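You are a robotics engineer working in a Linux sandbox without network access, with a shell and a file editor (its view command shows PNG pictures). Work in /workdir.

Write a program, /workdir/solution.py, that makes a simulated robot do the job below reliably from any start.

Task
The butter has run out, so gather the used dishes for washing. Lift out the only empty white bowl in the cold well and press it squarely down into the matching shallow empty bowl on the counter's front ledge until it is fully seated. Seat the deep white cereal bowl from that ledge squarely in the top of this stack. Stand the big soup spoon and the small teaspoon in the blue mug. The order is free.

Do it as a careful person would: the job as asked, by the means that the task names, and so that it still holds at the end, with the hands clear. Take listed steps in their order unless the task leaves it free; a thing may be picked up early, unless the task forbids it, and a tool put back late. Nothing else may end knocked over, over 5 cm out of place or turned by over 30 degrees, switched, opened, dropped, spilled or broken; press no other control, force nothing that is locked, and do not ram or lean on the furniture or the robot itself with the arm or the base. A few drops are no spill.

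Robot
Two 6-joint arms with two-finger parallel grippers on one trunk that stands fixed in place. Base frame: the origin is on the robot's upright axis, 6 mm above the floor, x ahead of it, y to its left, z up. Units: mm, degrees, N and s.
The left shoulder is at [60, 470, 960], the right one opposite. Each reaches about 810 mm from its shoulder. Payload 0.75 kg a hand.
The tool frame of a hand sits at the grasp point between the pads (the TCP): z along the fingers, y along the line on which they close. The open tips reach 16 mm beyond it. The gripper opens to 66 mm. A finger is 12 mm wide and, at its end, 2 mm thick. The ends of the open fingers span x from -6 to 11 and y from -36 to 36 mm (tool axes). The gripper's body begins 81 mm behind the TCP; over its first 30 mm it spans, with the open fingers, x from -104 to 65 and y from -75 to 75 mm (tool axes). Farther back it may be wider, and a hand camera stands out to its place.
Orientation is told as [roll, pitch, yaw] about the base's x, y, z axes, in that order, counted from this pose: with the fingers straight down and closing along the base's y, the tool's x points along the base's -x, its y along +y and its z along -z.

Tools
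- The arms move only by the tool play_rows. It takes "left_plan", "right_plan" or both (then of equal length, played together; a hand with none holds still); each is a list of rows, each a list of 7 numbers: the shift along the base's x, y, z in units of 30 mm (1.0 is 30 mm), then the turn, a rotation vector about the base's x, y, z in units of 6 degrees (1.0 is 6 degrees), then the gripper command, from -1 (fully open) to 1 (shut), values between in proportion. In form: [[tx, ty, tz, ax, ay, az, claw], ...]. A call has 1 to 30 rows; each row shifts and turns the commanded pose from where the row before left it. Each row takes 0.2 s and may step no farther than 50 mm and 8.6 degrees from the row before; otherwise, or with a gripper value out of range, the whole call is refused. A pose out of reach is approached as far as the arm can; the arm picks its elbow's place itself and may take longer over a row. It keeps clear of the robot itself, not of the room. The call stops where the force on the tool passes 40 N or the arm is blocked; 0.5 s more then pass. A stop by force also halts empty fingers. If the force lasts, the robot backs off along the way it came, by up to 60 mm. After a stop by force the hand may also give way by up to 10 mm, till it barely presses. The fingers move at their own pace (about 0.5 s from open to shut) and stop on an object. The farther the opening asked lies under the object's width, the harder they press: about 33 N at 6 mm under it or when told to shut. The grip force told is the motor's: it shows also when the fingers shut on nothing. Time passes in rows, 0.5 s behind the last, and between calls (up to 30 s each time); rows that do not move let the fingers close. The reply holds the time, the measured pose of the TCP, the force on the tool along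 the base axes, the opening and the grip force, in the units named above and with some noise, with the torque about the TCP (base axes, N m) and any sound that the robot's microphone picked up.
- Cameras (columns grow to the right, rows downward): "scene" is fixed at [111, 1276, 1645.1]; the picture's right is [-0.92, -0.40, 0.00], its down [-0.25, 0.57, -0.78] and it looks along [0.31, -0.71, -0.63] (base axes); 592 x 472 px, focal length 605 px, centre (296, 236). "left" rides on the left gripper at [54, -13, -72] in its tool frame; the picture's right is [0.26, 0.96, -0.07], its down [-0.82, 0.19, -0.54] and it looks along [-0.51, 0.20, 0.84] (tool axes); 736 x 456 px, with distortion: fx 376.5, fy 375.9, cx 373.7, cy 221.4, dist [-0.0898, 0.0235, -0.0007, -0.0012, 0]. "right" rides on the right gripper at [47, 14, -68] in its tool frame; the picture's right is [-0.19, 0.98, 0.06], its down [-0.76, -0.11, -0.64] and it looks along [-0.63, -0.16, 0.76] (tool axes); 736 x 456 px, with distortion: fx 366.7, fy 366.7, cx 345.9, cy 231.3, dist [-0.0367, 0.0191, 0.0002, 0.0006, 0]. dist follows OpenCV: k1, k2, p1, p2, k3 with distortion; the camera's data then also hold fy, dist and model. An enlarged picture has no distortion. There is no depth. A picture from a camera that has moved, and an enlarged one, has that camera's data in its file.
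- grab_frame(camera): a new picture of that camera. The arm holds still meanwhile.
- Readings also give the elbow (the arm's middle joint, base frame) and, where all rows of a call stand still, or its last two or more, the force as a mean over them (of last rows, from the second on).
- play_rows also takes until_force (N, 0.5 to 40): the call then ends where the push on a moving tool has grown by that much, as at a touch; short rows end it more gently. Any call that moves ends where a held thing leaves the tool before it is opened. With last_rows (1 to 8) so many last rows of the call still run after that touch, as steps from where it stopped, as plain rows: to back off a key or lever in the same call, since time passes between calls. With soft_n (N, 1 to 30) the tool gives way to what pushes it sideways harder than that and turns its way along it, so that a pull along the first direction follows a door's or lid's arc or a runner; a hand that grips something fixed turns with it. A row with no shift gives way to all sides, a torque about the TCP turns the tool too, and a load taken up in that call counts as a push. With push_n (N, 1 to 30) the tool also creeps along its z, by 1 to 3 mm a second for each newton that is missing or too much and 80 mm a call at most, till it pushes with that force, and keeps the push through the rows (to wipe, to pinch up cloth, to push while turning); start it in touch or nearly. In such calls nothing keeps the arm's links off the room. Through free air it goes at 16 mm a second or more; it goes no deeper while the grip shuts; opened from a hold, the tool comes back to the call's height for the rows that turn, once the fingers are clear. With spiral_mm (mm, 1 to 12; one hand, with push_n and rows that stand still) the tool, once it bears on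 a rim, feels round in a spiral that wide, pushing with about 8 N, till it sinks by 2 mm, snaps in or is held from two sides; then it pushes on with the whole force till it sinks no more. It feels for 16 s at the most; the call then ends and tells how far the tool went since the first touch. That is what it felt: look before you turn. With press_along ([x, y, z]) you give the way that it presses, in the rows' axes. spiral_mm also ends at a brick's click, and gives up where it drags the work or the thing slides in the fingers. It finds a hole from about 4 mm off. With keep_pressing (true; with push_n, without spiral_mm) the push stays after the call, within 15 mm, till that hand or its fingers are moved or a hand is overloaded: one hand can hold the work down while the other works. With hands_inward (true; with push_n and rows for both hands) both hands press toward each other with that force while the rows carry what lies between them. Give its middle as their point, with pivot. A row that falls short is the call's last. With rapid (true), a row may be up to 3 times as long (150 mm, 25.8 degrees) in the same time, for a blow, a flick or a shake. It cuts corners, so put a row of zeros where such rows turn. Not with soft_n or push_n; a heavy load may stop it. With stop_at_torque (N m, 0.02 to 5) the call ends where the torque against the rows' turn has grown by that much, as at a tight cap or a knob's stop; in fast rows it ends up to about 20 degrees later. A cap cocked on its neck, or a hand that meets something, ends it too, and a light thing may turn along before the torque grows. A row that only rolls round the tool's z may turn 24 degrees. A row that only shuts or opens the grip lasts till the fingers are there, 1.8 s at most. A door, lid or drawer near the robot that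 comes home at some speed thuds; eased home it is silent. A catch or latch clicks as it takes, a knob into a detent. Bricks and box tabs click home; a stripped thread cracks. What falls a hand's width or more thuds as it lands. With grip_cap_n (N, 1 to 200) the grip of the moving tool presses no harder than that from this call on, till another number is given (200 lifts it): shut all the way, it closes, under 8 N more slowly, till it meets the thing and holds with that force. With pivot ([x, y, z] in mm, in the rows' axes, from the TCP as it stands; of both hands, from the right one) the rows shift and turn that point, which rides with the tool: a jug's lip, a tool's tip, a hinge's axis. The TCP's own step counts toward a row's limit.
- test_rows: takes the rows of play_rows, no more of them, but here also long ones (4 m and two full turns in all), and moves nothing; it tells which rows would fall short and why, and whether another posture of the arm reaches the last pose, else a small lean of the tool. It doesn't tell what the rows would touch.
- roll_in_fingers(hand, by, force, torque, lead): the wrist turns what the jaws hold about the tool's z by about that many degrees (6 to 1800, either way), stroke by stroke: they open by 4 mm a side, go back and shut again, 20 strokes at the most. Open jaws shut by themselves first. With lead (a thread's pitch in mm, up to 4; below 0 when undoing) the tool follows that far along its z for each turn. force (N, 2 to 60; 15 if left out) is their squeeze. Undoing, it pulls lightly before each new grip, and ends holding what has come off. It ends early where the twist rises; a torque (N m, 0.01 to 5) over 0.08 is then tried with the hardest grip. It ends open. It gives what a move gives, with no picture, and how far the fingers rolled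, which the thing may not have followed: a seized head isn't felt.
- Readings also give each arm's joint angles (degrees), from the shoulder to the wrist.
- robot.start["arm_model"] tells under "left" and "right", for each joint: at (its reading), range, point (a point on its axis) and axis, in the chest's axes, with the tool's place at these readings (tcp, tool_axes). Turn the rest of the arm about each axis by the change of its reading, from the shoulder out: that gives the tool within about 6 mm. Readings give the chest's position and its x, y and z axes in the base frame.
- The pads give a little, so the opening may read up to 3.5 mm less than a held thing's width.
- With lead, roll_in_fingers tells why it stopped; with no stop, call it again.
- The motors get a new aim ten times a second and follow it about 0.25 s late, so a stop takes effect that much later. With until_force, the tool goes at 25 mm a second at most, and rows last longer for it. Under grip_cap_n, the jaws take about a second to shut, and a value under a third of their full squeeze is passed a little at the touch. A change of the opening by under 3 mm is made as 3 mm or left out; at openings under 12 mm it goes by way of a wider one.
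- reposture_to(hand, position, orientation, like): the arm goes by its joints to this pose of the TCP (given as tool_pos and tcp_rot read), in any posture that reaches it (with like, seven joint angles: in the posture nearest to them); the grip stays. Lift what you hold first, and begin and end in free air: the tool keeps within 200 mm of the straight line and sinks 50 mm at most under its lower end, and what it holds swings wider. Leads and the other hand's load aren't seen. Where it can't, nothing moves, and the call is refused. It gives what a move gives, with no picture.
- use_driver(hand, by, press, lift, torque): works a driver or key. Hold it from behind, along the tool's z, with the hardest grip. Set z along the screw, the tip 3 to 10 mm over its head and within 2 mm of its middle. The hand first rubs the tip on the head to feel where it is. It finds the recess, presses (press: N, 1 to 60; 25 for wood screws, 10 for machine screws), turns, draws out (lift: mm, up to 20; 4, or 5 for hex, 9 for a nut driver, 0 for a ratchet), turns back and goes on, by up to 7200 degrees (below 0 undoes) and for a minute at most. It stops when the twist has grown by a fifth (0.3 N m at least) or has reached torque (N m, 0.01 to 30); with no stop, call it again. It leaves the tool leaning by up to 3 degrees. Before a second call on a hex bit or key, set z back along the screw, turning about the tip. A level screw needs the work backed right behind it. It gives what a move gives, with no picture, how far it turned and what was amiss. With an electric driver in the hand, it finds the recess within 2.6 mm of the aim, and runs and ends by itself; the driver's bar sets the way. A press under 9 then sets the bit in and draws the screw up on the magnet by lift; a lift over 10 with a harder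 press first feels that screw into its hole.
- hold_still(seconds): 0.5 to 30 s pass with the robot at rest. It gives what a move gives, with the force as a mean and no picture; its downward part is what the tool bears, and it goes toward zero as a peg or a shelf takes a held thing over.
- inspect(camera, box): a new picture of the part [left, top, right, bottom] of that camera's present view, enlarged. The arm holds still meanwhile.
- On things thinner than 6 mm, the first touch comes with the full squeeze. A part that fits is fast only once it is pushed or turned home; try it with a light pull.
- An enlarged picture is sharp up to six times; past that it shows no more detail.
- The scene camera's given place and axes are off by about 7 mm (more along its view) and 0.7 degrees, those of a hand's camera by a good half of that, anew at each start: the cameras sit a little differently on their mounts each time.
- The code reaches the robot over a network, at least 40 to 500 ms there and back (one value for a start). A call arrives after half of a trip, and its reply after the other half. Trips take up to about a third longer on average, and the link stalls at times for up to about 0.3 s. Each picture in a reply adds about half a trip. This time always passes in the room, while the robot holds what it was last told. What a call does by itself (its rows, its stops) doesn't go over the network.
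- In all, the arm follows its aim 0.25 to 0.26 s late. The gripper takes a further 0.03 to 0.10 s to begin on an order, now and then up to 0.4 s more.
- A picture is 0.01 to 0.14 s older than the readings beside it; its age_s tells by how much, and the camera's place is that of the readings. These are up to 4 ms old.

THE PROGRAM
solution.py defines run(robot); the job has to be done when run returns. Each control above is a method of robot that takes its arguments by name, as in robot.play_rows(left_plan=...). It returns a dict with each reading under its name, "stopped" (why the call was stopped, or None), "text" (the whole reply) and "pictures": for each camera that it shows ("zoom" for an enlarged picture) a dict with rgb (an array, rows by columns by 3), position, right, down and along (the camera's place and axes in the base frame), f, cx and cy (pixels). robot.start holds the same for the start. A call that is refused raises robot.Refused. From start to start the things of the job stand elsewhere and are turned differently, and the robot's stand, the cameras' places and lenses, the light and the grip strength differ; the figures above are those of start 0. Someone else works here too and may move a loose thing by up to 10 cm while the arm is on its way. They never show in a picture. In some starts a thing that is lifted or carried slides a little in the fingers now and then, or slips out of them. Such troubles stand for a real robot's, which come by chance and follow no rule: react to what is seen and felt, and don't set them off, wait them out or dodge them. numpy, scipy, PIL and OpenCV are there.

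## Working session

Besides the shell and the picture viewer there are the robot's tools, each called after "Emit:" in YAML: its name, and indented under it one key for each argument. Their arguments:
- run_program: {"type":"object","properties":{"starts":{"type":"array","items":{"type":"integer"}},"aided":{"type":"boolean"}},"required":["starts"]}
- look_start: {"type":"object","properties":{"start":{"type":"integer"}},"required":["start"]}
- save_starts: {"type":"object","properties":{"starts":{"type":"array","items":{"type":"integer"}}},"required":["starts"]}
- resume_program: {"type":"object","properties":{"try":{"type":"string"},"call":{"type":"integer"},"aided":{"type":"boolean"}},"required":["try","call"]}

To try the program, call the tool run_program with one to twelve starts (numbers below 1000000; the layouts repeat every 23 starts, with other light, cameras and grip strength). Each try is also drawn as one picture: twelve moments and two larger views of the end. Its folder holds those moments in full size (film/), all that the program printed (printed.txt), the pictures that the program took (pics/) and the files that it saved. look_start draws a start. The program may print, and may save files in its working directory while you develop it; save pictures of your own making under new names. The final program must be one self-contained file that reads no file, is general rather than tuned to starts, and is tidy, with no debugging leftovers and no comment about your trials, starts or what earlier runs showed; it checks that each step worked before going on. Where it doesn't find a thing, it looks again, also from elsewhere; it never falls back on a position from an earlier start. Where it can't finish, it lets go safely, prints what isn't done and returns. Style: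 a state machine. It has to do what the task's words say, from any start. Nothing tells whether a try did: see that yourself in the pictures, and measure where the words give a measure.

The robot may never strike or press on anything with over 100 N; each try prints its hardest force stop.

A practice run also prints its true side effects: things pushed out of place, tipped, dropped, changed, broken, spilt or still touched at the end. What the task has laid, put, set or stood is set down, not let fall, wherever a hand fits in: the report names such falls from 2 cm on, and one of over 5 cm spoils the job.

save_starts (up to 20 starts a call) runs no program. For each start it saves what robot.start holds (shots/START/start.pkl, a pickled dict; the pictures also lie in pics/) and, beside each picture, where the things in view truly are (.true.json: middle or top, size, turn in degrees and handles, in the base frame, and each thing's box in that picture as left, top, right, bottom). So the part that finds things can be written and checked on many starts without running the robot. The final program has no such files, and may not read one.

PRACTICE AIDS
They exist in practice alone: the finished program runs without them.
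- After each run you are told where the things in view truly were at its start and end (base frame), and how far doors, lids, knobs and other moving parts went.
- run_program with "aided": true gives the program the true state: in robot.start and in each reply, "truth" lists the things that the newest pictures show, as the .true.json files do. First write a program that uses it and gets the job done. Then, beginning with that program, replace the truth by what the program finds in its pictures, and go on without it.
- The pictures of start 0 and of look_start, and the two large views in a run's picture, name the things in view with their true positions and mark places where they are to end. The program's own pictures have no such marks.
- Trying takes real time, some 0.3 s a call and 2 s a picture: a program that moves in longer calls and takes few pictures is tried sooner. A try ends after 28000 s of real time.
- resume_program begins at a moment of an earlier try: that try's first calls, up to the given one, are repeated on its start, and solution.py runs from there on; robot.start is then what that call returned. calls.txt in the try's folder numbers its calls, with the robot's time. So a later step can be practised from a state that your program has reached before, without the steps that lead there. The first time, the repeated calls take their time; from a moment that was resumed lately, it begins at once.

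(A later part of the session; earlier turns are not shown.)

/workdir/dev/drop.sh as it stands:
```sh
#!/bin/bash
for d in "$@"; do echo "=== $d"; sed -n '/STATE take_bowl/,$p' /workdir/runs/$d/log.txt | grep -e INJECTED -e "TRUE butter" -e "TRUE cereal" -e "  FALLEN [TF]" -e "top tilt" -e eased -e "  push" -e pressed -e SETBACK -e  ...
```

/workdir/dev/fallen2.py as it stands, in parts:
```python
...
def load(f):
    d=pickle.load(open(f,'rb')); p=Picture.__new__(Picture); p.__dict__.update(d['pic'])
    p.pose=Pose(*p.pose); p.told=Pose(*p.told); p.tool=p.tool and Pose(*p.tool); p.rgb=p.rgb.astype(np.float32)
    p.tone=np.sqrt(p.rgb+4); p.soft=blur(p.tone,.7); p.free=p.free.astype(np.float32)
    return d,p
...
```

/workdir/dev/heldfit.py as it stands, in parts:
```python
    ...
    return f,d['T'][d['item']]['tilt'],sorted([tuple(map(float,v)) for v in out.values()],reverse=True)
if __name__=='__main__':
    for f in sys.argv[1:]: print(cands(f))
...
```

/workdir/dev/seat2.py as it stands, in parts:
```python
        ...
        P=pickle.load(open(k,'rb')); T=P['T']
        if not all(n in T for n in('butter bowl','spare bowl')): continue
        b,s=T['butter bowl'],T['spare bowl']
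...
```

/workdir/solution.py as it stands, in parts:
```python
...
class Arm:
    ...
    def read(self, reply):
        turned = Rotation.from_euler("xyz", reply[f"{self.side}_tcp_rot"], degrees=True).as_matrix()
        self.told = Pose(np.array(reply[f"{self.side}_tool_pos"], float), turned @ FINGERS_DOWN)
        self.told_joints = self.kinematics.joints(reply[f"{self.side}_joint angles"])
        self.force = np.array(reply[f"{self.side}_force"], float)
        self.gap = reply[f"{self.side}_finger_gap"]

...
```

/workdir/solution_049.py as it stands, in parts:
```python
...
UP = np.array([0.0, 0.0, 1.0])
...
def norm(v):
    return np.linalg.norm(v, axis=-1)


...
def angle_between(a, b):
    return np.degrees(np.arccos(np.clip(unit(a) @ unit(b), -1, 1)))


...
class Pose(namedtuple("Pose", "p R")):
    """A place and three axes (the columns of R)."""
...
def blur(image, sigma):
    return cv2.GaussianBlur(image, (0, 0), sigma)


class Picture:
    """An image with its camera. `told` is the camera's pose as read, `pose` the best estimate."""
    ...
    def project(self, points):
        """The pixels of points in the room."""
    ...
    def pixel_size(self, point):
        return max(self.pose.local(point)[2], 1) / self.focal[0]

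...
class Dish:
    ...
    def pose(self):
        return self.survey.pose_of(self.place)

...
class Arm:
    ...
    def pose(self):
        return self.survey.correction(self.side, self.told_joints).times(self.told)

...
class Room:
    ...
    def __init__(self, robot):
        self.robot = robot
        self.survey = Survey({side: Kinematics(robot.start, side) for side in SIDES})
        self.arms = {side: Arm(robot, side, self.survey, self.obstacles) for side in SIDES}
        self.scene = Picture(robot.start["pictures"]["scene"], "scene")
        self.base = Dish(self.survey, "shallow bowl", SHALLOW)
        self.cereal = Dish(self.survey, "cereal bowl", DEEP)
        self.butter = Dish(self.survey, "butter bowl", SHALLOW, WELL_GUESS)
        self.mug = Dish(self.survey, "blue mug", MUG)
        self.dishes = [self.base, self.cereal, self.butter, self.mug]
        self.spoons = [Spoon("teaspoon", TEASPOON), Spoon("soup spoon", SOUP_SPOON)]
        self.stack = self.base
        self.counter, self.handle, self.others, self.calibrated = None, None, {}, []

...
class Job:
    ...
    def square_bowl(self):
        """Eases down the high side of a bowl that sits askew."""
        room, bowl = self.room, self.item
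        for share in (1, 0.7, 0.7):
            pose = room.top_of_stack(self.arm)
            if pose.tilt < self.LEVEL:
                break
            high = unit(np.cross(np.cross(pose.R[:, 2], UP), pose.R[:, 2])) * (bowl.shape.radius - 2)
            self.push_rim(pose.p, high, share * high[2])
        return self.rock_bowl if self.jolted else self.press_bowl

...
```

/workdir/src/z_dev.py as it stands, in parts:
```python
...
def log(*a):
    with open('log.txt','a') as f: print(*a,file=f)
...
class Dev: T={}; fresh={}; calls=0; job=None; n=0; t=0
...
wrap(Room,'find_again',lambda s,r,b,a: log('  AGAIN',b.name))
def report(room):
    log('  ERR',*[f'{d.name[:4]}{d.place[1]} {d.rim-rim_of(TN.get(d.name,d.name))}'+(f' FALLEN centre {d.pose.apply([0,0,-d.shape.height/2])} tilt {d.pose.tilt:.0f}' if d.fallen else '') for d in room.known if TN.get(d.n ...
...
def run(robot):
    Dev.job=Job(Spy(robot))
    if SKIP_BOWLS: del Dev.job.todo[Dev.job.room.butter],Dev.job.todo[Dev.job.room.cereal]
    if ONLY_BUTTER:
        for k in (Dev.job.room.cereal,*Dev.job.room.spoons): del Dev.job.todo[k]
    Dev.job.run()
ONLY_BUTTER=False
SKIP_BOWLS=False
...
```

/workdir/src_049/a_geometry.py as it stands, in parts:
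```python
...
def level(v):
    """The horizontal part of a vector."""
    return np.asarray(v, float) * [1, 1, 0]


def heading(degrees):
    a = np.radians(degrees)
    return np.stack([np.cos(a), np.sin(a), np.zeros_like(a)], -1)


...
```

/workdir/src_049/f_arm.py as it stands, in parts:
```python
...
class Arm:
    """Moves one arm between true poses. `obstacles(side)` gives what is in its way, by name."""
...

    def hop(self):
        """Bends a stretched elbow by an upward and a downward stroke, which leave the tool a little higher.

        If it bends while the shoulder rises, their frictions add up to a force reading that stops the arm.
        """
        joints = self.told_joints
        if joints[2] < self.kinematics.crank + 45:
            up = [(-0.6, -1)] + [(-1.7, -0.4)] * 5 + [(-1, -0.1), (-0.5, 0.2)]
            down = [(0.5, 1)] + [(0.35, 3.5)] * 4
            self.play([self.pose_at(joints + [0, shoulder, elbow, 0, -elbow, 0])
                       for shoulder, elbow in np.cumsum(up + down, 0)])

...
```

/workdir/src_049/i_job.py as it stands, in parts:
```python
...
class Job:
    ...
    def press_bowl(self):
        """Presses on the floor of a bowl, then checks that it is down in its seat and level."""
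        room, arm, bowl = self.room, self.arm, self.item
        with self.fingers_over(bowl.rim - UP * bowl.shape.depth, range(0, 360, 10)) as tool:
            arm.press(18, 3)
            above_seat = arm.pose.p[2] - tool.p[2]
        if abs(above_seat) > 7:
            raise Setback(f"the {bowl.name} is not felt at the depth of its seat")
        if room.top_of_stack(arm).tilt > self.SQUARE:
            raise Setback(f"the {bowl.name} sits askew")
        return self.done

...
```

```bash
cd /workdir && cat > dev/seat3.py <<'E'
import sys,pickle,glob,os
sys.path.insert(0,'/workdir')
from solution_049 import *
np.set_printoptions(precision=1,suppress=True,linewidth=200)
def picture_of(d):
    p=Picture.__new__(Picture); p.__dict__.update(d); p.rgb=d['rgb'].astype(np.float32); p.tone=np.sqrt(p.rgb+4); p.soft=blur(p.tone,.7)
    p.free=d['free'].astype(np.float32); p.pose=Pose(*d['pose']); p.told=Pose(*d['told']); return p
def cases(pats=('0[2-4]*',),states=('press_bowl',)):
    out=[]
    for d in sorted(sum([glob.glob('/workdir/runs/'+p) for p in pats],[])):
        for k in sorted(sum([glob.glob(d+f'/k*_{s}_s.pkl') for s in states],[])):
            P=pickle.load(open(k,'rb')); T=P['T']
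            if P.get('item')!='butter bowl' or 'butter bowl' not in P['rims']: continue
            b,s=T['butter bowl'],T['spare bowl']
            if b['tilt']>3 or norm(np.subtract(b['centre'],s['centre']))>14: continue
            if 'cereal bowl' in T and norm(np.subtract(T['cereal bowl']['centre'],s['centre']))<100: continue
            th=(b['yaw']-s['yaw']+10)%20-10
            dz=8.5+2.15*(np.cos(np.radians(10-abs(th)))-np.cos(np.radians(10)))/(1-np.cos(np.radians(10)))
            out.append(dict(k=k,name=d[14:].replace('_start','_'),th=th,dz=dz,tilt=b['tilt'],rim=P['rims']['butter bowl'],P=P))
    return out
if __name__=='__main__':
    C=cases(); print(len(C))
    sel=[c for c in C if abs(c['th'])>=7][:6]+[c for c in C if c['th']==0][::14][:6]
    ims=[]
    for c in sel:
        p=picture_of(c['P']['pic']); u=p.project(c['rim']-UP*15).astype(int); h=int(95/p.pixel_size(c['rim']))
        im=cv2.resize(cv2.getRectSubPix(p.rgb.astype(np.uint8),(2*h,int(1.6*h)),(float(u[0]),float(u[1]))),(450,360),interpolation=cv2.INTER_CUBIC)
        im=np.clip(im*(230/np.percentile(im,97)),0,255).astype(np.uint8)
        el=90-angle_between(p.pose.p-c['rim'],UP)
        cv2.putText(im,f"{c['name']} th{c['th']:.0f} el{el:.0f} px{p.pixel_size(c['rim']):.2f}",(4,18),0,.6,(255,255,0),1); ims.append(im[...,::-1])
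    cv2.imwrite('/tmp/seat.png',np.vstack([np.hstack(ims[i:i+4]) for i in range(0,12,4)]))
    print(sorted(round(90-angle_between(np.array(c['P']['pic']['pose'][0])-c['rim'],UP)) for c in C)[::6])
E
python dev/seat3.py
```

```text
140
[30, 30, 32, 32, 32, 34, 37, 37, 40, 44, 45, 47, 48, 49, 50, 51, 51, 51, 52, 55, 58, 61, 69, 72]
```

View /tmp/seat.png

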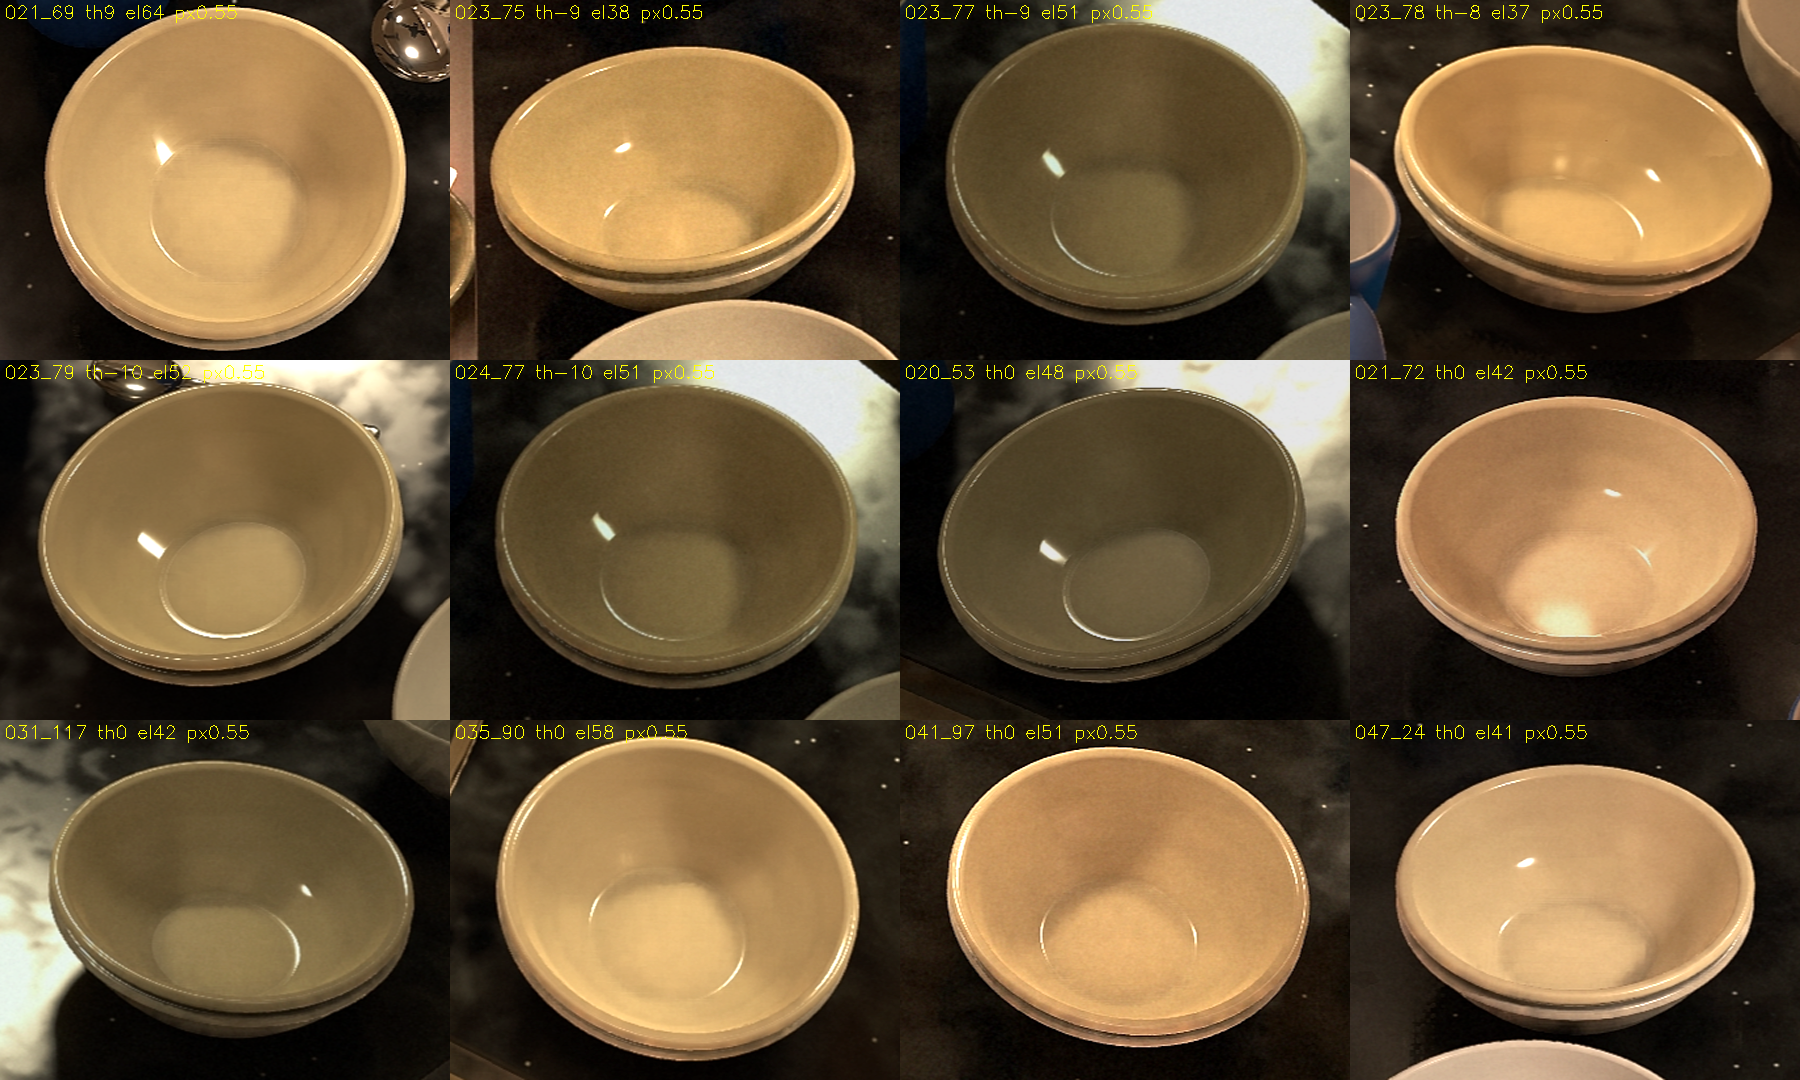

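```bash
cd /workdir && cat > dev/exp_seat.py <<'E'
import numpy as np
def run(robot):
    r=robot.start
    side=min(('left','right'),key=lambda s:r[s+'_tool_pos'][2])
    def look(tag,r):
        T={}
        for cam in ('scene',):
            T.update({t['name']:t for t in robot.grab_frame(camera=cam)['truth'] if 'centre' in t})
        if not('butter bowl' in T and 'spare bowl' in T):
            T.update({t['name']:t for t in robot.grab_frame(camera=side)['truth'] if 'centre' in t})
        b,s=T.get('butter bowl'),T.get('spare bowl')
        print(tag,r['time'],r[side+'_tool_pos'],r[side+'_force'],(r.get('stopped') or '')[:30],'|',b and (b['centre'],b['yaw'],b['tilt']),s and (s['centre'],s['yaw'],s['tilt']),b and s and (b['yaw']-s['yaw']+10)%20-10)
    def play(rows,**k): return robot.play_rows(**{side+'_plan':[[*map(float,np.divide(x,[30,30,30,6,6,6])),1] for x in rows]},**k)
    Z=[0]*6
    look('start',r)
    for f in (18,18,28,28):
        look(f'press{f}',play([Z]*30,push_n=f,press_along=[0,0,-1]))
    for rad in (8,8,14,14):
        a=np.linspace(0,4*np.pi,29); p=np.vstack([[0,0],np.column_stack([np.cos(a),np.sin(a)])*rad,[0,0]])
        look(f'circle{rad}',play([[*d,0,0,0,0] for d in np.diff(p,axis=0)],push_n=12,press_along=[0,0,-1]))
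    for k in range(2):
        look('roll',play([[0,0,0,0,0,s] for s in ([6]*3+[-6]*6+[6]*3)*2],push_n=18,press_along=[0,0,-1]))
E
cp dev/exp_seat.py solution.py; for s in 151 156; do awk '{d=$2-p; p=$2; if ($4=="play_rows" && d>3.3 && d<4.0 && NR>35 && NR<90) printf "%s(%.1f) ",$1,d} END{print ""}' runs/050_start$s/calls.txt; done;  for s in 135 142 145; do awk '{d=$2-p; p=$2; if (NR>38 && NR<80) printf "%s%s(%.1f) ",$1,substr($4,1,1),d} END{print ""}' runs/049_start$s/calls.txt; done; grep -n -B1 -m1 "pressed" runs/032_start89/log.txt runs/048_start93/log.txt runs/024_start77/log.txt runs/023_start7[589]/log.txt | grep play | cut -c1-90
```

```text
54(3.6) 
56(3.9) 59(3.7) 
39p(0.9) 40p(0.8) 41p(0.8) 42p(0.8) 43p(0.8) 44p(0.8) 45p(0.8) 46p(1.4) 47p(1.3) 48p(1.6) 49p(1.8) 50p(1.4) 51p(3.2) 52p(1.4) 53p(1.2) 54p(3.2) 55p(3.6) 56p(1.4) 57p(1.0) 58i(0.1) 59p(1.9) 60p(0.8) 61p(0.8) 62p(0.8) 63p(0.8) 64p(0.8) 65p(1.4) 66p(2.4) 67p(1.6) 68p(2.5) 69i(0.0) 70p(3.3) 71p(1.4) 72p(0.8) 73p(3.6) 74p(1.2) 75p(2.1) 76p(2.6) 77i(0.1) 78p(3.6) 79g(0.1) 
39p(1.0) 40p(1.0) 41i(0.1) 42p(2.1) 43p(0.8) 44p(0.8) 45p(0.8) 46p(0.8) 47p(0.8) 48p(1.6) 49p(2.4) 50p(1.6) 51p(4.9) 52i(0.0) 53p(3.6) 54p(1.0) 55p(0.8) 56p(0.8) 57p(0.8) 58p(0.8) 59p(0.8) 60p(0.7) 61p(0.8) 62p(0.9) 63p(0.7) 64p(0.8) 65p(1.3) 66p(1.0) 67p(3.0) 68i(0.0) 69p(4.3) 70p(1.4) 71p(0.8) 72p(3.6) 73p(1.2) 74p(2.0) 75p(3.6) 76i(0.1) 77p(3.0) 78g(0.1) 79p(7.5) 
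39p(1.2) 40i(0.4) 41p(2.1) 42p(1.3) 43p(1.0) 44p(1.0) 45p(1.0) 46p(1.0) 47p(1.4) 48p(2.6) 49p(1.8) 50p(5.5) 51i(0.3) 52p(2.7) 53g(0.2) 54p(3.7) 55p(1.3) 56p(1.0) 57p(0.9) 58p(1.0) 59p(1.0) 60p(1.0) 61p(1.1) 62p(0.9) 63p(1.0) 64p(1.0) 65p(1.1) 66p(1.0) 67p(1.4) 68p(1.4) 69p(3.6) 70i(0.3) 71p(4.5) 72p(1.3) 73p(1.0) 74p(1.0) 75p(1.0) 76p(1.0) 77p(1.0) 78p(1.0) 79p(1.0) 
runs/032_start89/log.txt-84-     play 64 l 0 {'push_n': 18, 'press_along': [0, 0, -1]} at 
runs/048_start93/log.txt-133-     play 91 r 0 {'push_n': 18, 'press_along': [0, 0, -1]} at
runs/024_start77/log.txt-78-     play 56 l 0 {'push_n': 18, 'press_along': [0, 0, -1]} at 
runs/023_start75/log.txt-86-     play 70 r 0 {'push_n': 18, 'press_along': [0, 0, -1]} at 
runs/023_start78/log.txt-88-     play 72 l 0 {'push_n': 18, 'press_along': [0, 0, -1]} at 
runs/023_start79/log.txt-96-     play 86 r 0 {'push_n': 18, 'press_along': [0, 0, -1]} at 
```

Emit:
resume_program:
  try: "050_start151"
  call: 54
  aided: true

```text
start 151: the program ran to its end; ended at 153 s after 21 calls; force stops 1, the hardest at 40 N; side effects: butter bowl is still touched; picture: runs/051_start151/film.png
truly, at the start (base frame, mm): butter bowl middle [656.0, 171.0, 784.0], turned -85.0 degrees; spare bowl top [442.0, 135.0, 899.0], turned -86.0 degrees; cereal bowl middle [439.0, 309.0, 927.0], turned 28.0 degrees; butter bowl top [656.0, 171.0, 765.0], turned -85.0 degrees; soup spoon middle [348.0, -107.0, 902.0], turned 179.0 degrees; teaspoon middle [527.0, -257.0, 900.0], turned 94.0 degrees; spare bowl middle [442.0, 135.0, 918.0], turned -86.0 degrees; mug middle [502.0, -82.0, 941.0], turned 180.0 degrees; fridge switch middle [274.0, -82.0, 786.0], turned to 10.0 degrees (shut -10.0, open 10.0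); fridge thermostat middle [268.0, -167.0, 783.0], turned to -25.0 degrees (shut -75.0, open 75.0); cold well thermostat middle [262.0, 353.0, 783.0], turned to -25.0 degrees (shut -75.0, open 75.0); foil lid middle [602.0, -19.0, 821.0], its own corners [[574.0, -23.0, 822.0], [612.0, -47.0, 830.0], [630.0, -14.0, 819.0], [593.0, 8.0, 813.0]], 100% lying open; cooling switch middle [268.0, 438.0, 786.0], turned to 10.0 degrees (shut -10.0, open 10.0); foil lid middle [620.0, 54.0, 819.0], its own corners [[599.0, 73.0, 812.0], [605.0, 28.0, 809.0], [641.0, 35.0, 825.0], [633.0, 78.0, 828.0]], 100% lying open; foil lid middle [621.0, 24.0, 825.0], its own corners [[597.0, 23.0, 809.0], [613.0, 6.0, 849.0], [646.0, 25.0, 840.0], [629.0, 41.0, 802.0]], 64% lying open
truly, at the end (base frame, mm): butter bowl middle [454.0, 122.0, 927.0], turned -30.0 degrees; spare bowl top [454.0, 122.0, 899.0], turned -90.0 degrees; cereal bowl middle [439.0, 309.0, 927.0], turned 28.0 degrees; butter bowl top [454.0, 122.0, 908.0], turned -30.0 degrees; soup spoon middle [348.0, -107.0, 902.0], turned 179.0 degrees; teaspoon middle [527.0, -257.0, 900.0], turned 94.0 degrees; spare bowl middle [454.0, 122.0, 918.0], turned -90.0 degrees; foil lid middle [620.0, 54.0, 818.0], its own corners [[599.0, 73.0, 812.0], [605.0, 28.0, 809.0], [640.0, 35.0, 825.0], [633.0, 78.0, 828.0]], 100% lying open; mug middle [502.0, -82.0, 941.0], turned 180.0 degrees; foil lid middle [621.0, 24.0, 825.0], its own corners [[597.0, 23.0, 809.0], [613.0, 6.0, 849.0], [646.0, 25.0, 840.0], [629.0, 41.0, 802.0]], 64% lying open; cream cheese portion middle [624.0, 18.0, 820.0], turned -43.0 degrees; foil lid middle [602.0, -19.0, 821.0], its own corners [[574.0, -23.0, 822.0], [612.0, -47.0, 829.0], [630.0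, -14.0, 819.0], [593.0, 8.0, 813.0]], 100% lying open; foil lid middle [625.0, 15.0, 805.0], its own corners [[596.0, 9.0, 804.0], [634.0, -10.0, 821.0], [653.0, 21.0, 805.0], [616.0, 38.0, 789.0]], 100% lying open; cream cheese portion middle [640.0, 51.0, 789.0], turned -78.0 degrees; foil lid middle [669.0, 49.0, 812.0], its own corners [[640.0, 50.0, 812.0], [673.0, 21.0, 800.0], [698.0, 48.0, 813.0], [666.0, 75.0, 824.0]], 100% lying open; cream cheese portion middle [639.0, -20.0, 821.0], turned 58.0 degrees
truly, parts that move: fridge switch turns from -10 (shut) to 10 (open) degrees: 10 at the start, 10 to 10 on the way, 10 at the end; fridge thermostat turns from -75 (shut) to 75 (open) degrees: -25 at the start, -25 to -25 on the way, -25 at the end; cold well thermostat turns from -75 (shut) to 75 (open) degrees: -25 at the start, -25 to -25 on the way, -25 at the end; cooling switch turns from -10 (shut) to 10 (open) degrees: 10 at the start, 10 to 10 on the way, 10 at the end; canopy light switch turns from -10 (shut) to 10 (open) degrees: 10 at the start, 10 to 10 on the way, 10 at the end
start 88.9 [445.4, 142.3, 926.1] [4.0, -3.3, 22.4]  | ([438.0, 138.0, 929.0], -33.0, 1) ([438.0, 138.0, 918.0], -86.0, 0) -7.0
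press18 95.7 [446.3, 142.1, 926.0] [1.8, -0.4, 23.0]  | ([438.0, 138.0, 929.0], -33.0, 1) ([438.0, 138.0, 918.0], -86.0, 0) -7.0
press18 102.5 [446.7, 141.7, 926.1] [0.0, -0.6, 24.8]  | ([439.0, 137.0, 929.0], -33.0, 2) ([438.0, 138.0, 918.0], -86.0, 0) -7.0
press28 109.2 [446.8, 141.3, 926.0] [0.8, -0.8, 33.1]  | ([439.0, 137.0, 929.0], -33.0, 2) ([438.0, 138.0, 918.0], -86.0, 0) -7.0
press28 116.0 [447.1, 141.0, 926.1] [4.1, -2.7, 33.5]  | ([439.0, 137.0, 929.0], -33.0, 2) ([438.0, 138.0, 918.0], -86.0, 0) -7.0
circle8 122.8 [448.8, 138.7, 926.0] [12.3, -11.0, 25.3]  | ([443.0, 132.0, 929.0], -32.0, 2) ([442.0, 134.0, 918.0], -87.0, 0) -5.0
circle8 129.6 [448.6, 138.7, 925.5] [11.0, -11.2, 27.2]  | ([446.0, 130.0, 928.0], -31.0, 2) ([445.0, 131.0, 918.0], -87.0, 0) -4.0
circle14 136.3 [450.4, 132.8, 923.9] [19.2, -19.6, 24.6]  | ([452.0, 122.0, 927.0], -29.0, 0) ([452.0, 122.0, 918.0], -89.0, 0) 0.0
circle14 143.1 [450.2, 132.9, 923.9] [19.8, -18.7, 23.6]  | ([454.0, 120.0, 927.0], -29.0, 0) ([454.0, 120.0, 918.0], -89.0, 0) 0.0
roll 147.7 [448.0, 134.5, 923.7] [-0.6, -0.5, -1.0] stopped in row 20 (left hand): | ([454.0, 122.0, 926.0], -30.0, 0) ([454.0, 122.0, 918.0], -90.0, 0) 0.0
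roll 153.3 [451.8, 132.0, 923.6] [-11.0, 10.3, 12.8]  | ([454.0, 122.0, 927.0], -30.0, 0) ([454.0, 122.0, 918.0], -90.0, 0) 0.0
```

```bash
cd /workdir && python - <<'E'
s=open('dev/exp_seat.py').read()
s=s[:s.index("    for f in (18")]+'''    def stir(rad,per,f):
        k=np.arange(31); a=2*np.pi*k/per; e=np.interp(k,[0,2,20,29],[0,1,1,0])*rad
        p=np.column_stack([np.cos(a)*e,np.sin(a)*e])
        look(f'stir r{rad} per{per} f{f}',play([[*d,0,0,0,0] for d in np.diff(p,axis=0)],push_n=f,press_along=[0,0,-1]))
    for v in PLAN: stir(*v)
    play([[0,0,20,0,0,0]]*5)
PLAN=[(12,7,8)]*6
'''
open('dev/exp_seat.py','w').write(s)
E
cp dev/exp_seat.py solution.py
```

```text
(no output)
```

Emit:
resume_program:
  try: "032_start89"
  call: 64
  aided: true

```text
start 89: the program ran to its end; ended at 138 s after 14 calls; force stops 12, the hardest at 40 N; side effects: none; picture: runs/052_start89/film.png
truly, at the start (base frame, mm): butter bowl middle [608.0, 589.0, 799.0], turned -89.0 degrees; spare bowl top [404.0, 543.0, 914.0], turned -87.0 degrees; cereal bowl middle [410.0, 727.0, 942.0], turned 173.0 degrees; butter bowl top [608.0, 589.0, 780.0], turned -89.0 degrees; soup spoon middle [319.0, 357.0, 917.0], turned 73.0 degrees; teaspoon middle [339.0, 189.0, 915.0], turned -95.0 degrees; mug middle [436.0, 314.0, 955.0], turned -108.0 degrees; spare bowl middle [404.0, 543.0, 933.0], turned -87.0 degrees; tumbler middle [574.0, -659.0, 957.0], turned -85.0 degrees; mug middle [651.0, -492.0, 955.0], turned -105.0 degrees; foil lid middle [572.0, 394.0, 835.0], its own corners [[544.0, 387.0, 837.0], [584.0, 366.0, 844.0], [600.0, 400.0, 834.0], [561.0, 419.0, 827.0]], 100% lying open; foil lid middle [588.0, 437.0, 839.0], its own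 corners [[564.0, 434.0, 824.0], [581.0, 419.0, 864.0], [613.0, 441.0, 855.0], [595.0, 454.0, 817.0]], 64% lying open; cream cheese portion middle [592.0, 431.0, 835.0], turned -38.0 degrees; foil lid middle [601.0, 399.0, 836.0], its own corners [[592.0, 383.0, 858.0], [612.0, 423.0, 852.0], [611.0, 415.0, 814.0], [591.0, 377.0, 821.0]], 21% lying open; cream cheese portion middle [609.0, 395.0, 836.0], turned 62.0 degrees; foil lid middle [585.0, 467.0, 833.0], its own corners [[563.0, 485.0, 827.0], [572.0, 440.0, 824.0], [607.0, 450.0, 840.0], [596.0, 492.0, 842.0]], 100% lying open
truly, at the end (base frame, mm): butter bowl middle [419.0, 548.0, 941.0], turned -65.0 degrees; spare bowl top [419.0, 548.0, 914.0], turned -85.0 degrees; cereal bowl middle [410.0, 727.0, 942.0], turned 173.0 degrees; butter bowl top [419.0, 548.0, 922.0], turned -65.0 degrees; soup spoon middle [319.0, 357.0, 917.0], turned 73.0 degrees; teaspoon middle [339.0, 189.0, 915.0], turned -95.0 degrees; spare bowl middle [419.0, 548.0, 933.0], turned -85.0 degrees; mug middle [436.0, 314.0, 955.0], turned -108.0 degrees; foil lid middle [585.0, 467.0, 833.0], its own corners [[563.0, 485.0, 827.0], [572.0, 441.0, 824.0], [607.0, 450.0, 840.0], [596.0, 492.0, 842.0]], 100% lying open; cream cheese portion middle [588.0, 468.0, 826.0], turned -76.0 degrees; foil lid middle [588.0, 438.0, 839.0], its own corners [[564.0, 435.0, 824.0], [581.0, 419.0, 863.0], [613.0, 440.0, 854.0], [595.0, 455.0, 817.0]], 65% lying open; cream cheese portion middle [592.0, 431.0, 835.0], turned -39.0 degrees; foil lid middle [572.0, 394.0, 835.0], its own corners [[544.0, 387.0, 837.0], [584.0, 366.0, 844.0], [600.0, 400.0, 834.0], [561.0, 419.0, 827.0]], 100% lying open; foil lid middle [592.0, 429.0, 819.0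], its own corners [[564.0, 421.0, 819.0], [603.0, 405.0, 836.0], [620.0, 437.0, 820.0], [582.0, 451.0, 804.0]], 100% lying open; cream cheese portion middle [605.0, 465.0, 804.0], turned -74.0 degrees; foil lid middle [601.0, 399.0, 836.0], its own corners [[592.0, 383.0, 858.0], [612.0, 423.0, 852.0], [611.0, 415.0, 814.0], [591.0, 377.0, 821.0]], 22% lying open
truly, parts that move: cold well thermostat turns from -75 (shut) to 75 (open) degrees: -25 at the start, -25 to -25 on the way, -25 at the end
start 96.4 [408.3, 545.0, 940.5] [-1.3, 0.9, 25.2]  | ([403.0, 543.0, 944.0], -57.0, 1) ([404.0, 543.0, 933.0], -87.0, 0) -10.0
stir r12 per7 f8 103.1 [411.4, 541.9, 938.8] [2.3, -1.2, 22.6]  | ([407.0, 543.0, 941.0], -66.0, 0) ([407.0, 543.0, 933.0], -86.0, 0) 0.0
stir r12 per7 f8 109.8 [411.4, 541.7, 938.8] [1.5, -2.5, 22.2]  | ([409.0, 544.0, 941.0], -65.0, 0) ([409.0, 544.0, 933.0], -85.0, 0) 0.0
stir r12 per7 f8 116.4 [411.9, 541.7, 938.8] [4.2, -2.3, 22.3]  | ([411.0, 546.0, 941.0], -66.0, 0) ([411.0, 546.0, 933.0], -86.0, 0) 0.0
stir r12 per7 f8 123.1 [411.9, 541.7, 938.7] [4.9, -3.2, 26.3]  | ([414.0, 547.0, 941.0], -66.0, 0) ([414.0, 547.0, 933.0], -86.0, 0) 0.0
stir r12 per7 f8 129.8 [412.1, 542.0, 938.5] [-0.3, -1.9, 22.1]  | ([417.0, 548.0, 941.0], -66.0, 0) ([417.0, 548.0, 933.0], -86.0, 0) 0.0
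stir r12 per7 f8 136.4 [412.2, 541.9, 938.5] [2.7, -2.9, 24.9]  | ([419.0, 548.0, 941.0], -65.0, 0) ([419.0, 548.0, 933.0], -85.0, 0) 0.0
```

Emit:
resume_program:
  try: "024_start77"
  call: 56
  aided: true

```text
start 77: the program ran to its end; ended at 125 s after 14 calls; force stops 2, the hardest at 40 N; side effects: none; picture: runs/053_start77/film.png
truly, at the start (base frame, mm): butter bowl middle [707.0, 335.0, 781.0], turned -89.0 degrees; spare bowl top [506.0, 290.0, 896.0], turned -90.0 degrees; cereal bowl middle [536.0, 475.0, 924.0], turned -101.0 degrees; butter bowl top [707.0, 335.0, 762.0], turned -89.0 degrees; soup spoon middle [517.0, -135.0, 899.0], turned 77.0 degrees; teaspoon middle [379.0, 11.0, 897.0], turned -81.0 degrees; spare bowl middle [506.0, 290.0, 915.0], turned -90.0 degrees; mug middle [539.0, 134.0, 937.0], turned -105.0 degrees; cold well thermostat middle [344.0, 539.0, 780.0], turned to -25.0 degrees (shut -75.0, open 75.0); kitchen scale tare button middle [640.0, -454.0, 909.0], slid to -0.0 (shut 0.0, open 2.0); foil lid middle [678.0, 213.0, 815.0], its own corners [[659.0, 234.0, 809.0], [662.0, 189.0, 806.0], [698.0, 193.0, 822.0], [693.0, 236.0, 824.0]], 100% lying open; foil lid middle [678.0, 183.0, 822.0], its own corners [[653.0, 184.0, 806.0], [668.0, 166.0, 846.0], [702.0, 183.0, 837.0], [687.0, 199.0, 799.0]], 64% lying open; cream cheese portion middle [682.0, 214.0, 808.0], turned -84.0 degrees; glass cupboard drawer middle [498.0, -518.0, 770.0], slid to 0.0 (shut 0.0, open 475.0); foil lid middle [655.0, 142.0, 817.0], its own corners [[627.0, 140.0, 819.0], [663.0, 114.0, 827.0], [684.0, 145.0, 816.0], [648.0, 169.0, 809.0]], 100% lying open
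truly, at the end (base frame, mm): butter bowl middle [511.0, 295.0, 923.0], turned -23.0 degrees; spare bowl top [511.0, 295.0, 896.0], turned -83.0 degrees; cereal bowl middle [536.0, 475.0, 924.0], turned -101.0 degrees; butter bowl top [511.0, 295.0, 905.0], turned -23.0 degrees; soup spoon middle [517.0, -135.0, 899.0], turned 77.0 degrees; teaspoon middle [379.0, 11.0, 897.0], turned -81.0 degrees; spare bowl middle [511.0, 295.0, 915.0], turned -83.0 degrees; mug middle [539.0, 134.0, 937.0], turned -105.0 degrees; foil lid middle [678.0, 213.0, 815.0], its own corners [[659.0, 234.0, 809.0], [662.0, 189.0, 806.0], [698.0, 193.0, 822.0], [693.0, 236.0, 824.0]], 100% lying open; foil lid middle [678.0, 183.0, 821.0], its own corners [[653.0, 184.0, 806.0], [668.0, 167.0, 846.0], [702.0, 183.0, 837.0], [687.0, 199.0, 799.0]], 65% lying open; cream cheese portion middle [682.0, 214.0, 808.0], turned -84.0 degrees; foil lid middle [655.0, 142.0, 817.0], its own corners [[627.0, 140.0, 819.0], [663.0, 114.0, 826.0], [684.0, 145.0, 816.0], [648.0, 169.0, 809.0]], 100% lying open; foil lid middle [680.0, 174.0, 802.0], its own corners [[652.0, 170.0, 801.0], [688.0, 149.0, 818.0], [709.0, 178.0, 802.0], [673.0, 198.0, 786.0]], 100% lying open; cream cheese portion middle [698.0, 209.0, 786.0], turned -82.0 degrees; cream cheese portion middle [692.0, 139.0, 818.0], turned 54.0 degrees; foil lid middle [727.0, 205.0, 809.0], its own corners [[699.0, 208.0, 809.0], [729.0, 176.0, 797.0], [756.0, 202.0, 810.0], [726.0, 231.0, 821.0]], 100% lying open
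truly, parts that move: cold well thermostat turns from -75 (shut) to 75 (open) degrees: -25 at the start, -25 to -25 on the way, -25 at the end; kitchen scale tare button slides from 0 (shut) to 2 (open) mm: -0 at the start, -0 to -0 on the way, -0 at the end; glass cupboard drawer slides from 0 (shut) to 475 (open) mm: 0 at the start, 0 to 0 on the way, 0 at the end
start 83.1 [505.3, 289.8, 923.3] [2.1, 0.8, 23.5]  | ([500.0, 292.0, 926.0], -17.0, 1) ([501.0, 293.0, 915.0], -87.0, 0) -10.0
stir r12 per7 f8 89.8 [506.5, 287.4, 922.6] [2.3, -0.9, 18.2]  | ([503.0, 292.0, 925.0], -23.0, 1) ([503.0, 291.0, 915.0], -87.0, 0) 4.0
stir r12 per7 f8 96.5 [506.7, 286.8, 921.3] [5.6, -3.5, 21.0]  | ([504.0, 293.0, 923.0], -27.0, 0) ([504.0, 293.0, 915.0], -87.0, 0) 0.0
stir r12 per7 f8 103.1 [506.2, 286.5, 921.3] [7.2, -3.8, 20.9]  | ([505.0, 293.0, 923.0], -27.0, 0) ([505.0, 293.0, 915.0], -87.0, 0) 0.0
stir r12 per7 f8 109.8 [506.4, 286.8, 921.2] [4.3, -2.1, 21.3]  | ([506.0, 295.0, 923.0], -27.0, 0) ([506.0, 295.0, 915.0], -87.0, 0) 0.0
stir r12 per7 f8 116.4 [506.8, 286.4, 921.3] [8.0, -3.8, 21.4]  | ([508.0, 296.0, 923.0], -25.0, 0) ([508.0, 296.0, 915.0], -85.0, 0) 0.0
stir r12 per7 f8 123.1 [507.0, 286.8, 921.3] [6.5, -3.3, 21.2]  | ([511.0, 295.0, 923.0], -23.0, 0) ([511.0, 295.0, 915.0], -83.0, 0) 0.0
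```

Emit:
resume_program:
  try: "023_start79"
  call: 86
  aided: true

```text
start 79: the program ran to its end; ended at 182 s after 14 calls; force stops 1, the hardest at 40 N; side effects: none; picture: runs/054_start79/film.png
truly, at the start (base frame, mm): butter bowl middle [611.0, -325.0, 789.0], turned -96.0 degrees; spare bowl top [402.0, -355.0, 904.0], turned -99.0 degrees; cereal bowl middle [422.0, -171.0, 932.0], turned -127.0 degrees; butter bowl top [611.0, -325.0, 770.0], turned -96.0 degrees; soup spoon middle [416.0, -848.0, 907.0], turned 90.0 degrees; teaspoon middle [312.0, -413.0, 905.0], turned -80.0 degrees; side plate middle [374.0, 311.0, 939.0], turned -41.0 degrees; side plate middle [374.0, 311.0, 932.0], turned -46.0 degrees; spare bowl middle [402.0, -355.0, 923.0], turned -99.0 degrees; side plate middle [374.0, 311.0, 926.0], turned -34.0 degrees; side plate middle [374.0, 311.0, 920.0], turned -34.0 degrees; side plate middle [374.0, 311.0, 914.0], turned -40.0 degrees; side plate middle [374.0, 311.0, 908.0], turned -54.0 degrees; mug middle [317.0, -567.0, 945.0], turned -150.0 degrees; plate cupboard drawer middle [490.0, 401.0, 777.0], slid to 0.0 (shut 0.0, open 475.0); cold well thermostat middle [242.0, -122.0, 788.0], turned to -25.0 degrees (shut -75.0, open 75.0)
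truly, at the end (base frame, mm): butter bowl middle [417.0, -343.0, 931.0], turned -60.0 degrees; spare bowl top [417.0, -343.0, 904.0], turned -100.0 degrees; cereal bowl middle [422.0, -171.0, 932.0], turned -127.0 degrees; butter bowl top [417.0, -343.0, 912.0], turned -60.0 degrees; soup spoon middle [416.0, -848.0, 907.0], turned 90.0 degrees; teaspoon middle [312.0, -413.0, 905.0], turned -80.0 degrees; spare bowl middle [417.0, -343.0, 923.0], turned -100.0 degrees; mug middle [317.0, -567.0, 945.0], turned -150.0 degrees; foil lid middle [581.0, -443.0, 823.0], its own corners [[561.0, -423.0, 817.0], [564.0, -468.0, 814.0], [600.0, -463.0, 830.0], [595.0, -420.0, 832.0]], 100% lying open; foil lid middle [580.0, -473.0, 829.0], its own corners [[556.0, -473.0, 814.0], [570.0, -490.0, 853.0], [605.0, -473.0, 844.0], [589.0, -457.0, 807.0]], 64% lying open; foil lid middle [558.0, -514.0, 825.0], its own corners [[530.0, -517.0, 827.0], [566.0, -543.0, 834.0], [587.0, -511.0, 823.0], [551.0, -488.0, 817.0]], 100% lying open; side plate middle [374.0, 311.0, 939.0], turned -41.0 degrees; side plate middle [374.0, 311.0, 932.0], turned -46.0 degrees; foil lid middle [583.0, -482.0, 809.0], its own corners [[554.0, -486.0, 809.0], [591.0, -507.0, 826.0], [611.0, -478.0, 810.0], [575.0, -459.0, 794.0]], 100% lying open; side plate middle [374.0, 311.0, 926.0], turned -34.0 degrees; foil lid middle [588.0, -513.0, 826.0], its own corners [[577.0, -527.0, 848.0], [602.0, -491.0, 842.0], [600.0, -499.0, 804.0], [575.0, -534.0, 811.0]], 22% lying open
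truly, parts that move: plate cupboard drawer slides from 0 (shut) to 475 (open) mm: 0 at the start, 0 to 0 on the way, 0 at the end; cold well thermostat turns from -75 (shut) to 75 (open) degrees: -25 at the start, -25 to -25 on the way, -25 at the end; fridge switch turns from -10 (shut) to 10 (open) degrees: 10 at the start, 10 to 10 on the way, 10 at the end; fridge thermostat turns from -75 (shut) to 75 (open) degrees: -25 at the start, -25 to -25 on the way, -25 at the end
start 135.4 [406.8, -355.8, 930.1] [-3.8, -1.4, 22.3]  | ([402.0, -354.0, 933.0], -49.0, 1) ([402.0, -355.0, 923.0], -99.0, 0) -10.0
stir r12 per7 f8 142.8 [410.2, -357.8, 928.1] [0.4, -2.0, 17.2]  | ([407.0, -353.0, 931.0], -58.0, 0) ([407.0, -353.0, 923.0], -98.0, 0) 0.0
stir r12 per7 f8 150.1 [409.8, -357.5, 928.0] [2.9, -1.9, 21.6]  | ([409.0, -351.0, 931.0], -58.0, 0) ([409.0, -351.0, 923.0], -98.0, 0) 0.0
stir r12 per7 f8 157.3 [410.6, -357.3, 928.0] [0.9, -3.2, 17.8]  | ([412.0, -349.0, 931.0], -59.0, 0) ([412.0, -349.0, 923.0], -99.0, 0) 0.0
stir r12 per7 f8 164.7 [410.5, -357.7, 928.0] [3.2, -2.2, 20.8]  | ([413.0, -347.0, 931.0], -59.0, 0) ([413.0, -347.0, 923.0], -99.0, 0) 0.0
stir r12 per7 f8 171.9 [411.3, -357.5, 928.0] [4.5, -1.8, 19.8]  | ([416.0, -346.0, 931.0], -60.0, 0) ([416.0, -346.0, 923.0], -100.0, 0) 0.0
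stir r12 per7 f8 179.3 [411.0, -357.2, 928.0] [2.4, -1.0, 18.0]  | ([417.0, -343.0, 931.0], -60.0, 0) ([417.0, -343.0, 923.0], -100.0, 0) 0.0
```

```bash
cd /workdir && cat dev/ed.py && python - <<'E'
def sub(f,a,b):
    s=open(f).read(); assert s.count(a)==1,(f,a,s.count(a)); open(f,'w').write(s.replace(a,b))
sub('src/f_arm.py','''    def hop(self):
''','''    def work_in(self, force):
        """Bears down in small circles that die away, until the tool sinks no more. Returns the height reached."""
        rows = np.arange(31)
        path = heading(rows * 360 / 7) * np.interp(rows, [0, 2, 20, 29], [0, 12, 12, 0])[:, None]
        heights = [self.pose.p[2]]
        while len(heights) < 3 or (len(heights) < 6 and heights[-1] < heights[-2] - 0.3):
            self.send(np.pad(np.diff(path, axis=0), ((0, 0), (0, 3))), push_n=force, press_along=[0, 0, -1])
            heights.append(self.pose.p[2])
        return min(heights)

    def hop(self):
''')
sub('src/i_job.py','''        """Presses on the floor of a bowl, then checks that it is down in its seat and level."""''','''        """Presses on the floor of a bowl and works it in, then checks that it is down in its seat and level."""''')
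sub('src/i_job.py','''            above_seat = arm.pose.p[2] - tool.p[2]
''','''            above_seat = arm.work_in(8) - tool.p[2]
''')
sub('src/z_dev.py','''def report(room):''','''_send=Arm.send
def seat_log(arm,tag):
    arm.robot.grab_frame(camera='scene')
    if not all(n in Dev.fresh for n in ('butter bowl','spare bowl')): arm.robot.grab_frame(camera=arm.side)
    b,s,c=(Dev.T.get(n+' bowl') for n in ('butter','spare','cereal'))
    stale='' if all(n in Dev.fresh for n in ('butter bowl','spare bowl')) else ' STALE'
    top=f" C{np.subtract(c['centre'],b['centre']).astype(int)}t{c['tilt']}" if Dev.job.item.name=='cereal bowl' else ''
    log('  SEAT',tag,f"z{arm.pose.p[2]:.1f} th{(b['yaw']-s['yaw']+10)%20-10:.0f}/{b['centre'][2]-s['centre'][2]:.0f}t{b['tilt']}{top} base{np.array(s['centre'][:2],int)}y{s['yaw']:.0f}{stale}")
def send(self,steps,**o):
    stir=len(steps)==30 and 'push_n' in o
    r=_send(self,steps,**o)
    if stir: seat_log(self,'stir'+(' STOP' if r else ''))
    elif o.get('push_n',0)>10: seat_log(self,f'PRESS {Dev.job.item.name[:1]} lean{angle_between(self.pose.R[:,2],-UP):.0f}')
    return r
Arm.send=send
def report(room):''')
sub('src/z_dev.py','''    Dev.job.run()
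''','''    if ONLY_BOWLS:
        for k in Dev.job.room.spoons: del Dev.job.todo[k]
    Dev.job.run()
ONLY_BOWLS=True
''')
E
./build.sh; cat > dev/seat.sh <<'E'
#!/bin/bash
for d in /workdir/runs/$1*; do echo -n "== $(basename $d)"; grep -e SEAT -e SETBACK -e SOUND $d/log.txt | sed -E 's/ +SEAT //; s/stir //; s/ +/ /g; s/\[ /[/g' | cut -c1-100 | awk '/PRESS|SETBACK/{printf "\n"} {printf "%s; ", $0} END{print ""}'; done
E
chmod +x dev/seat.sh
```

```text
def sub(p,a,b,n=1):
    p='/workdir/src/'+p; s=open(p).read(); assert a in s,(p,a); open(p,'w').write(s.replace(a,b) if n==0 else s.replace(a,b,n))
def between(p,a,b,new):
    p='/workdir/src/'+p; s=open(p).read(); i=s.index(a); j=s.index(b,i) if b else len(s); open(p,'w').write(s[:i]+new+s[j:])
2317 solution.py
```

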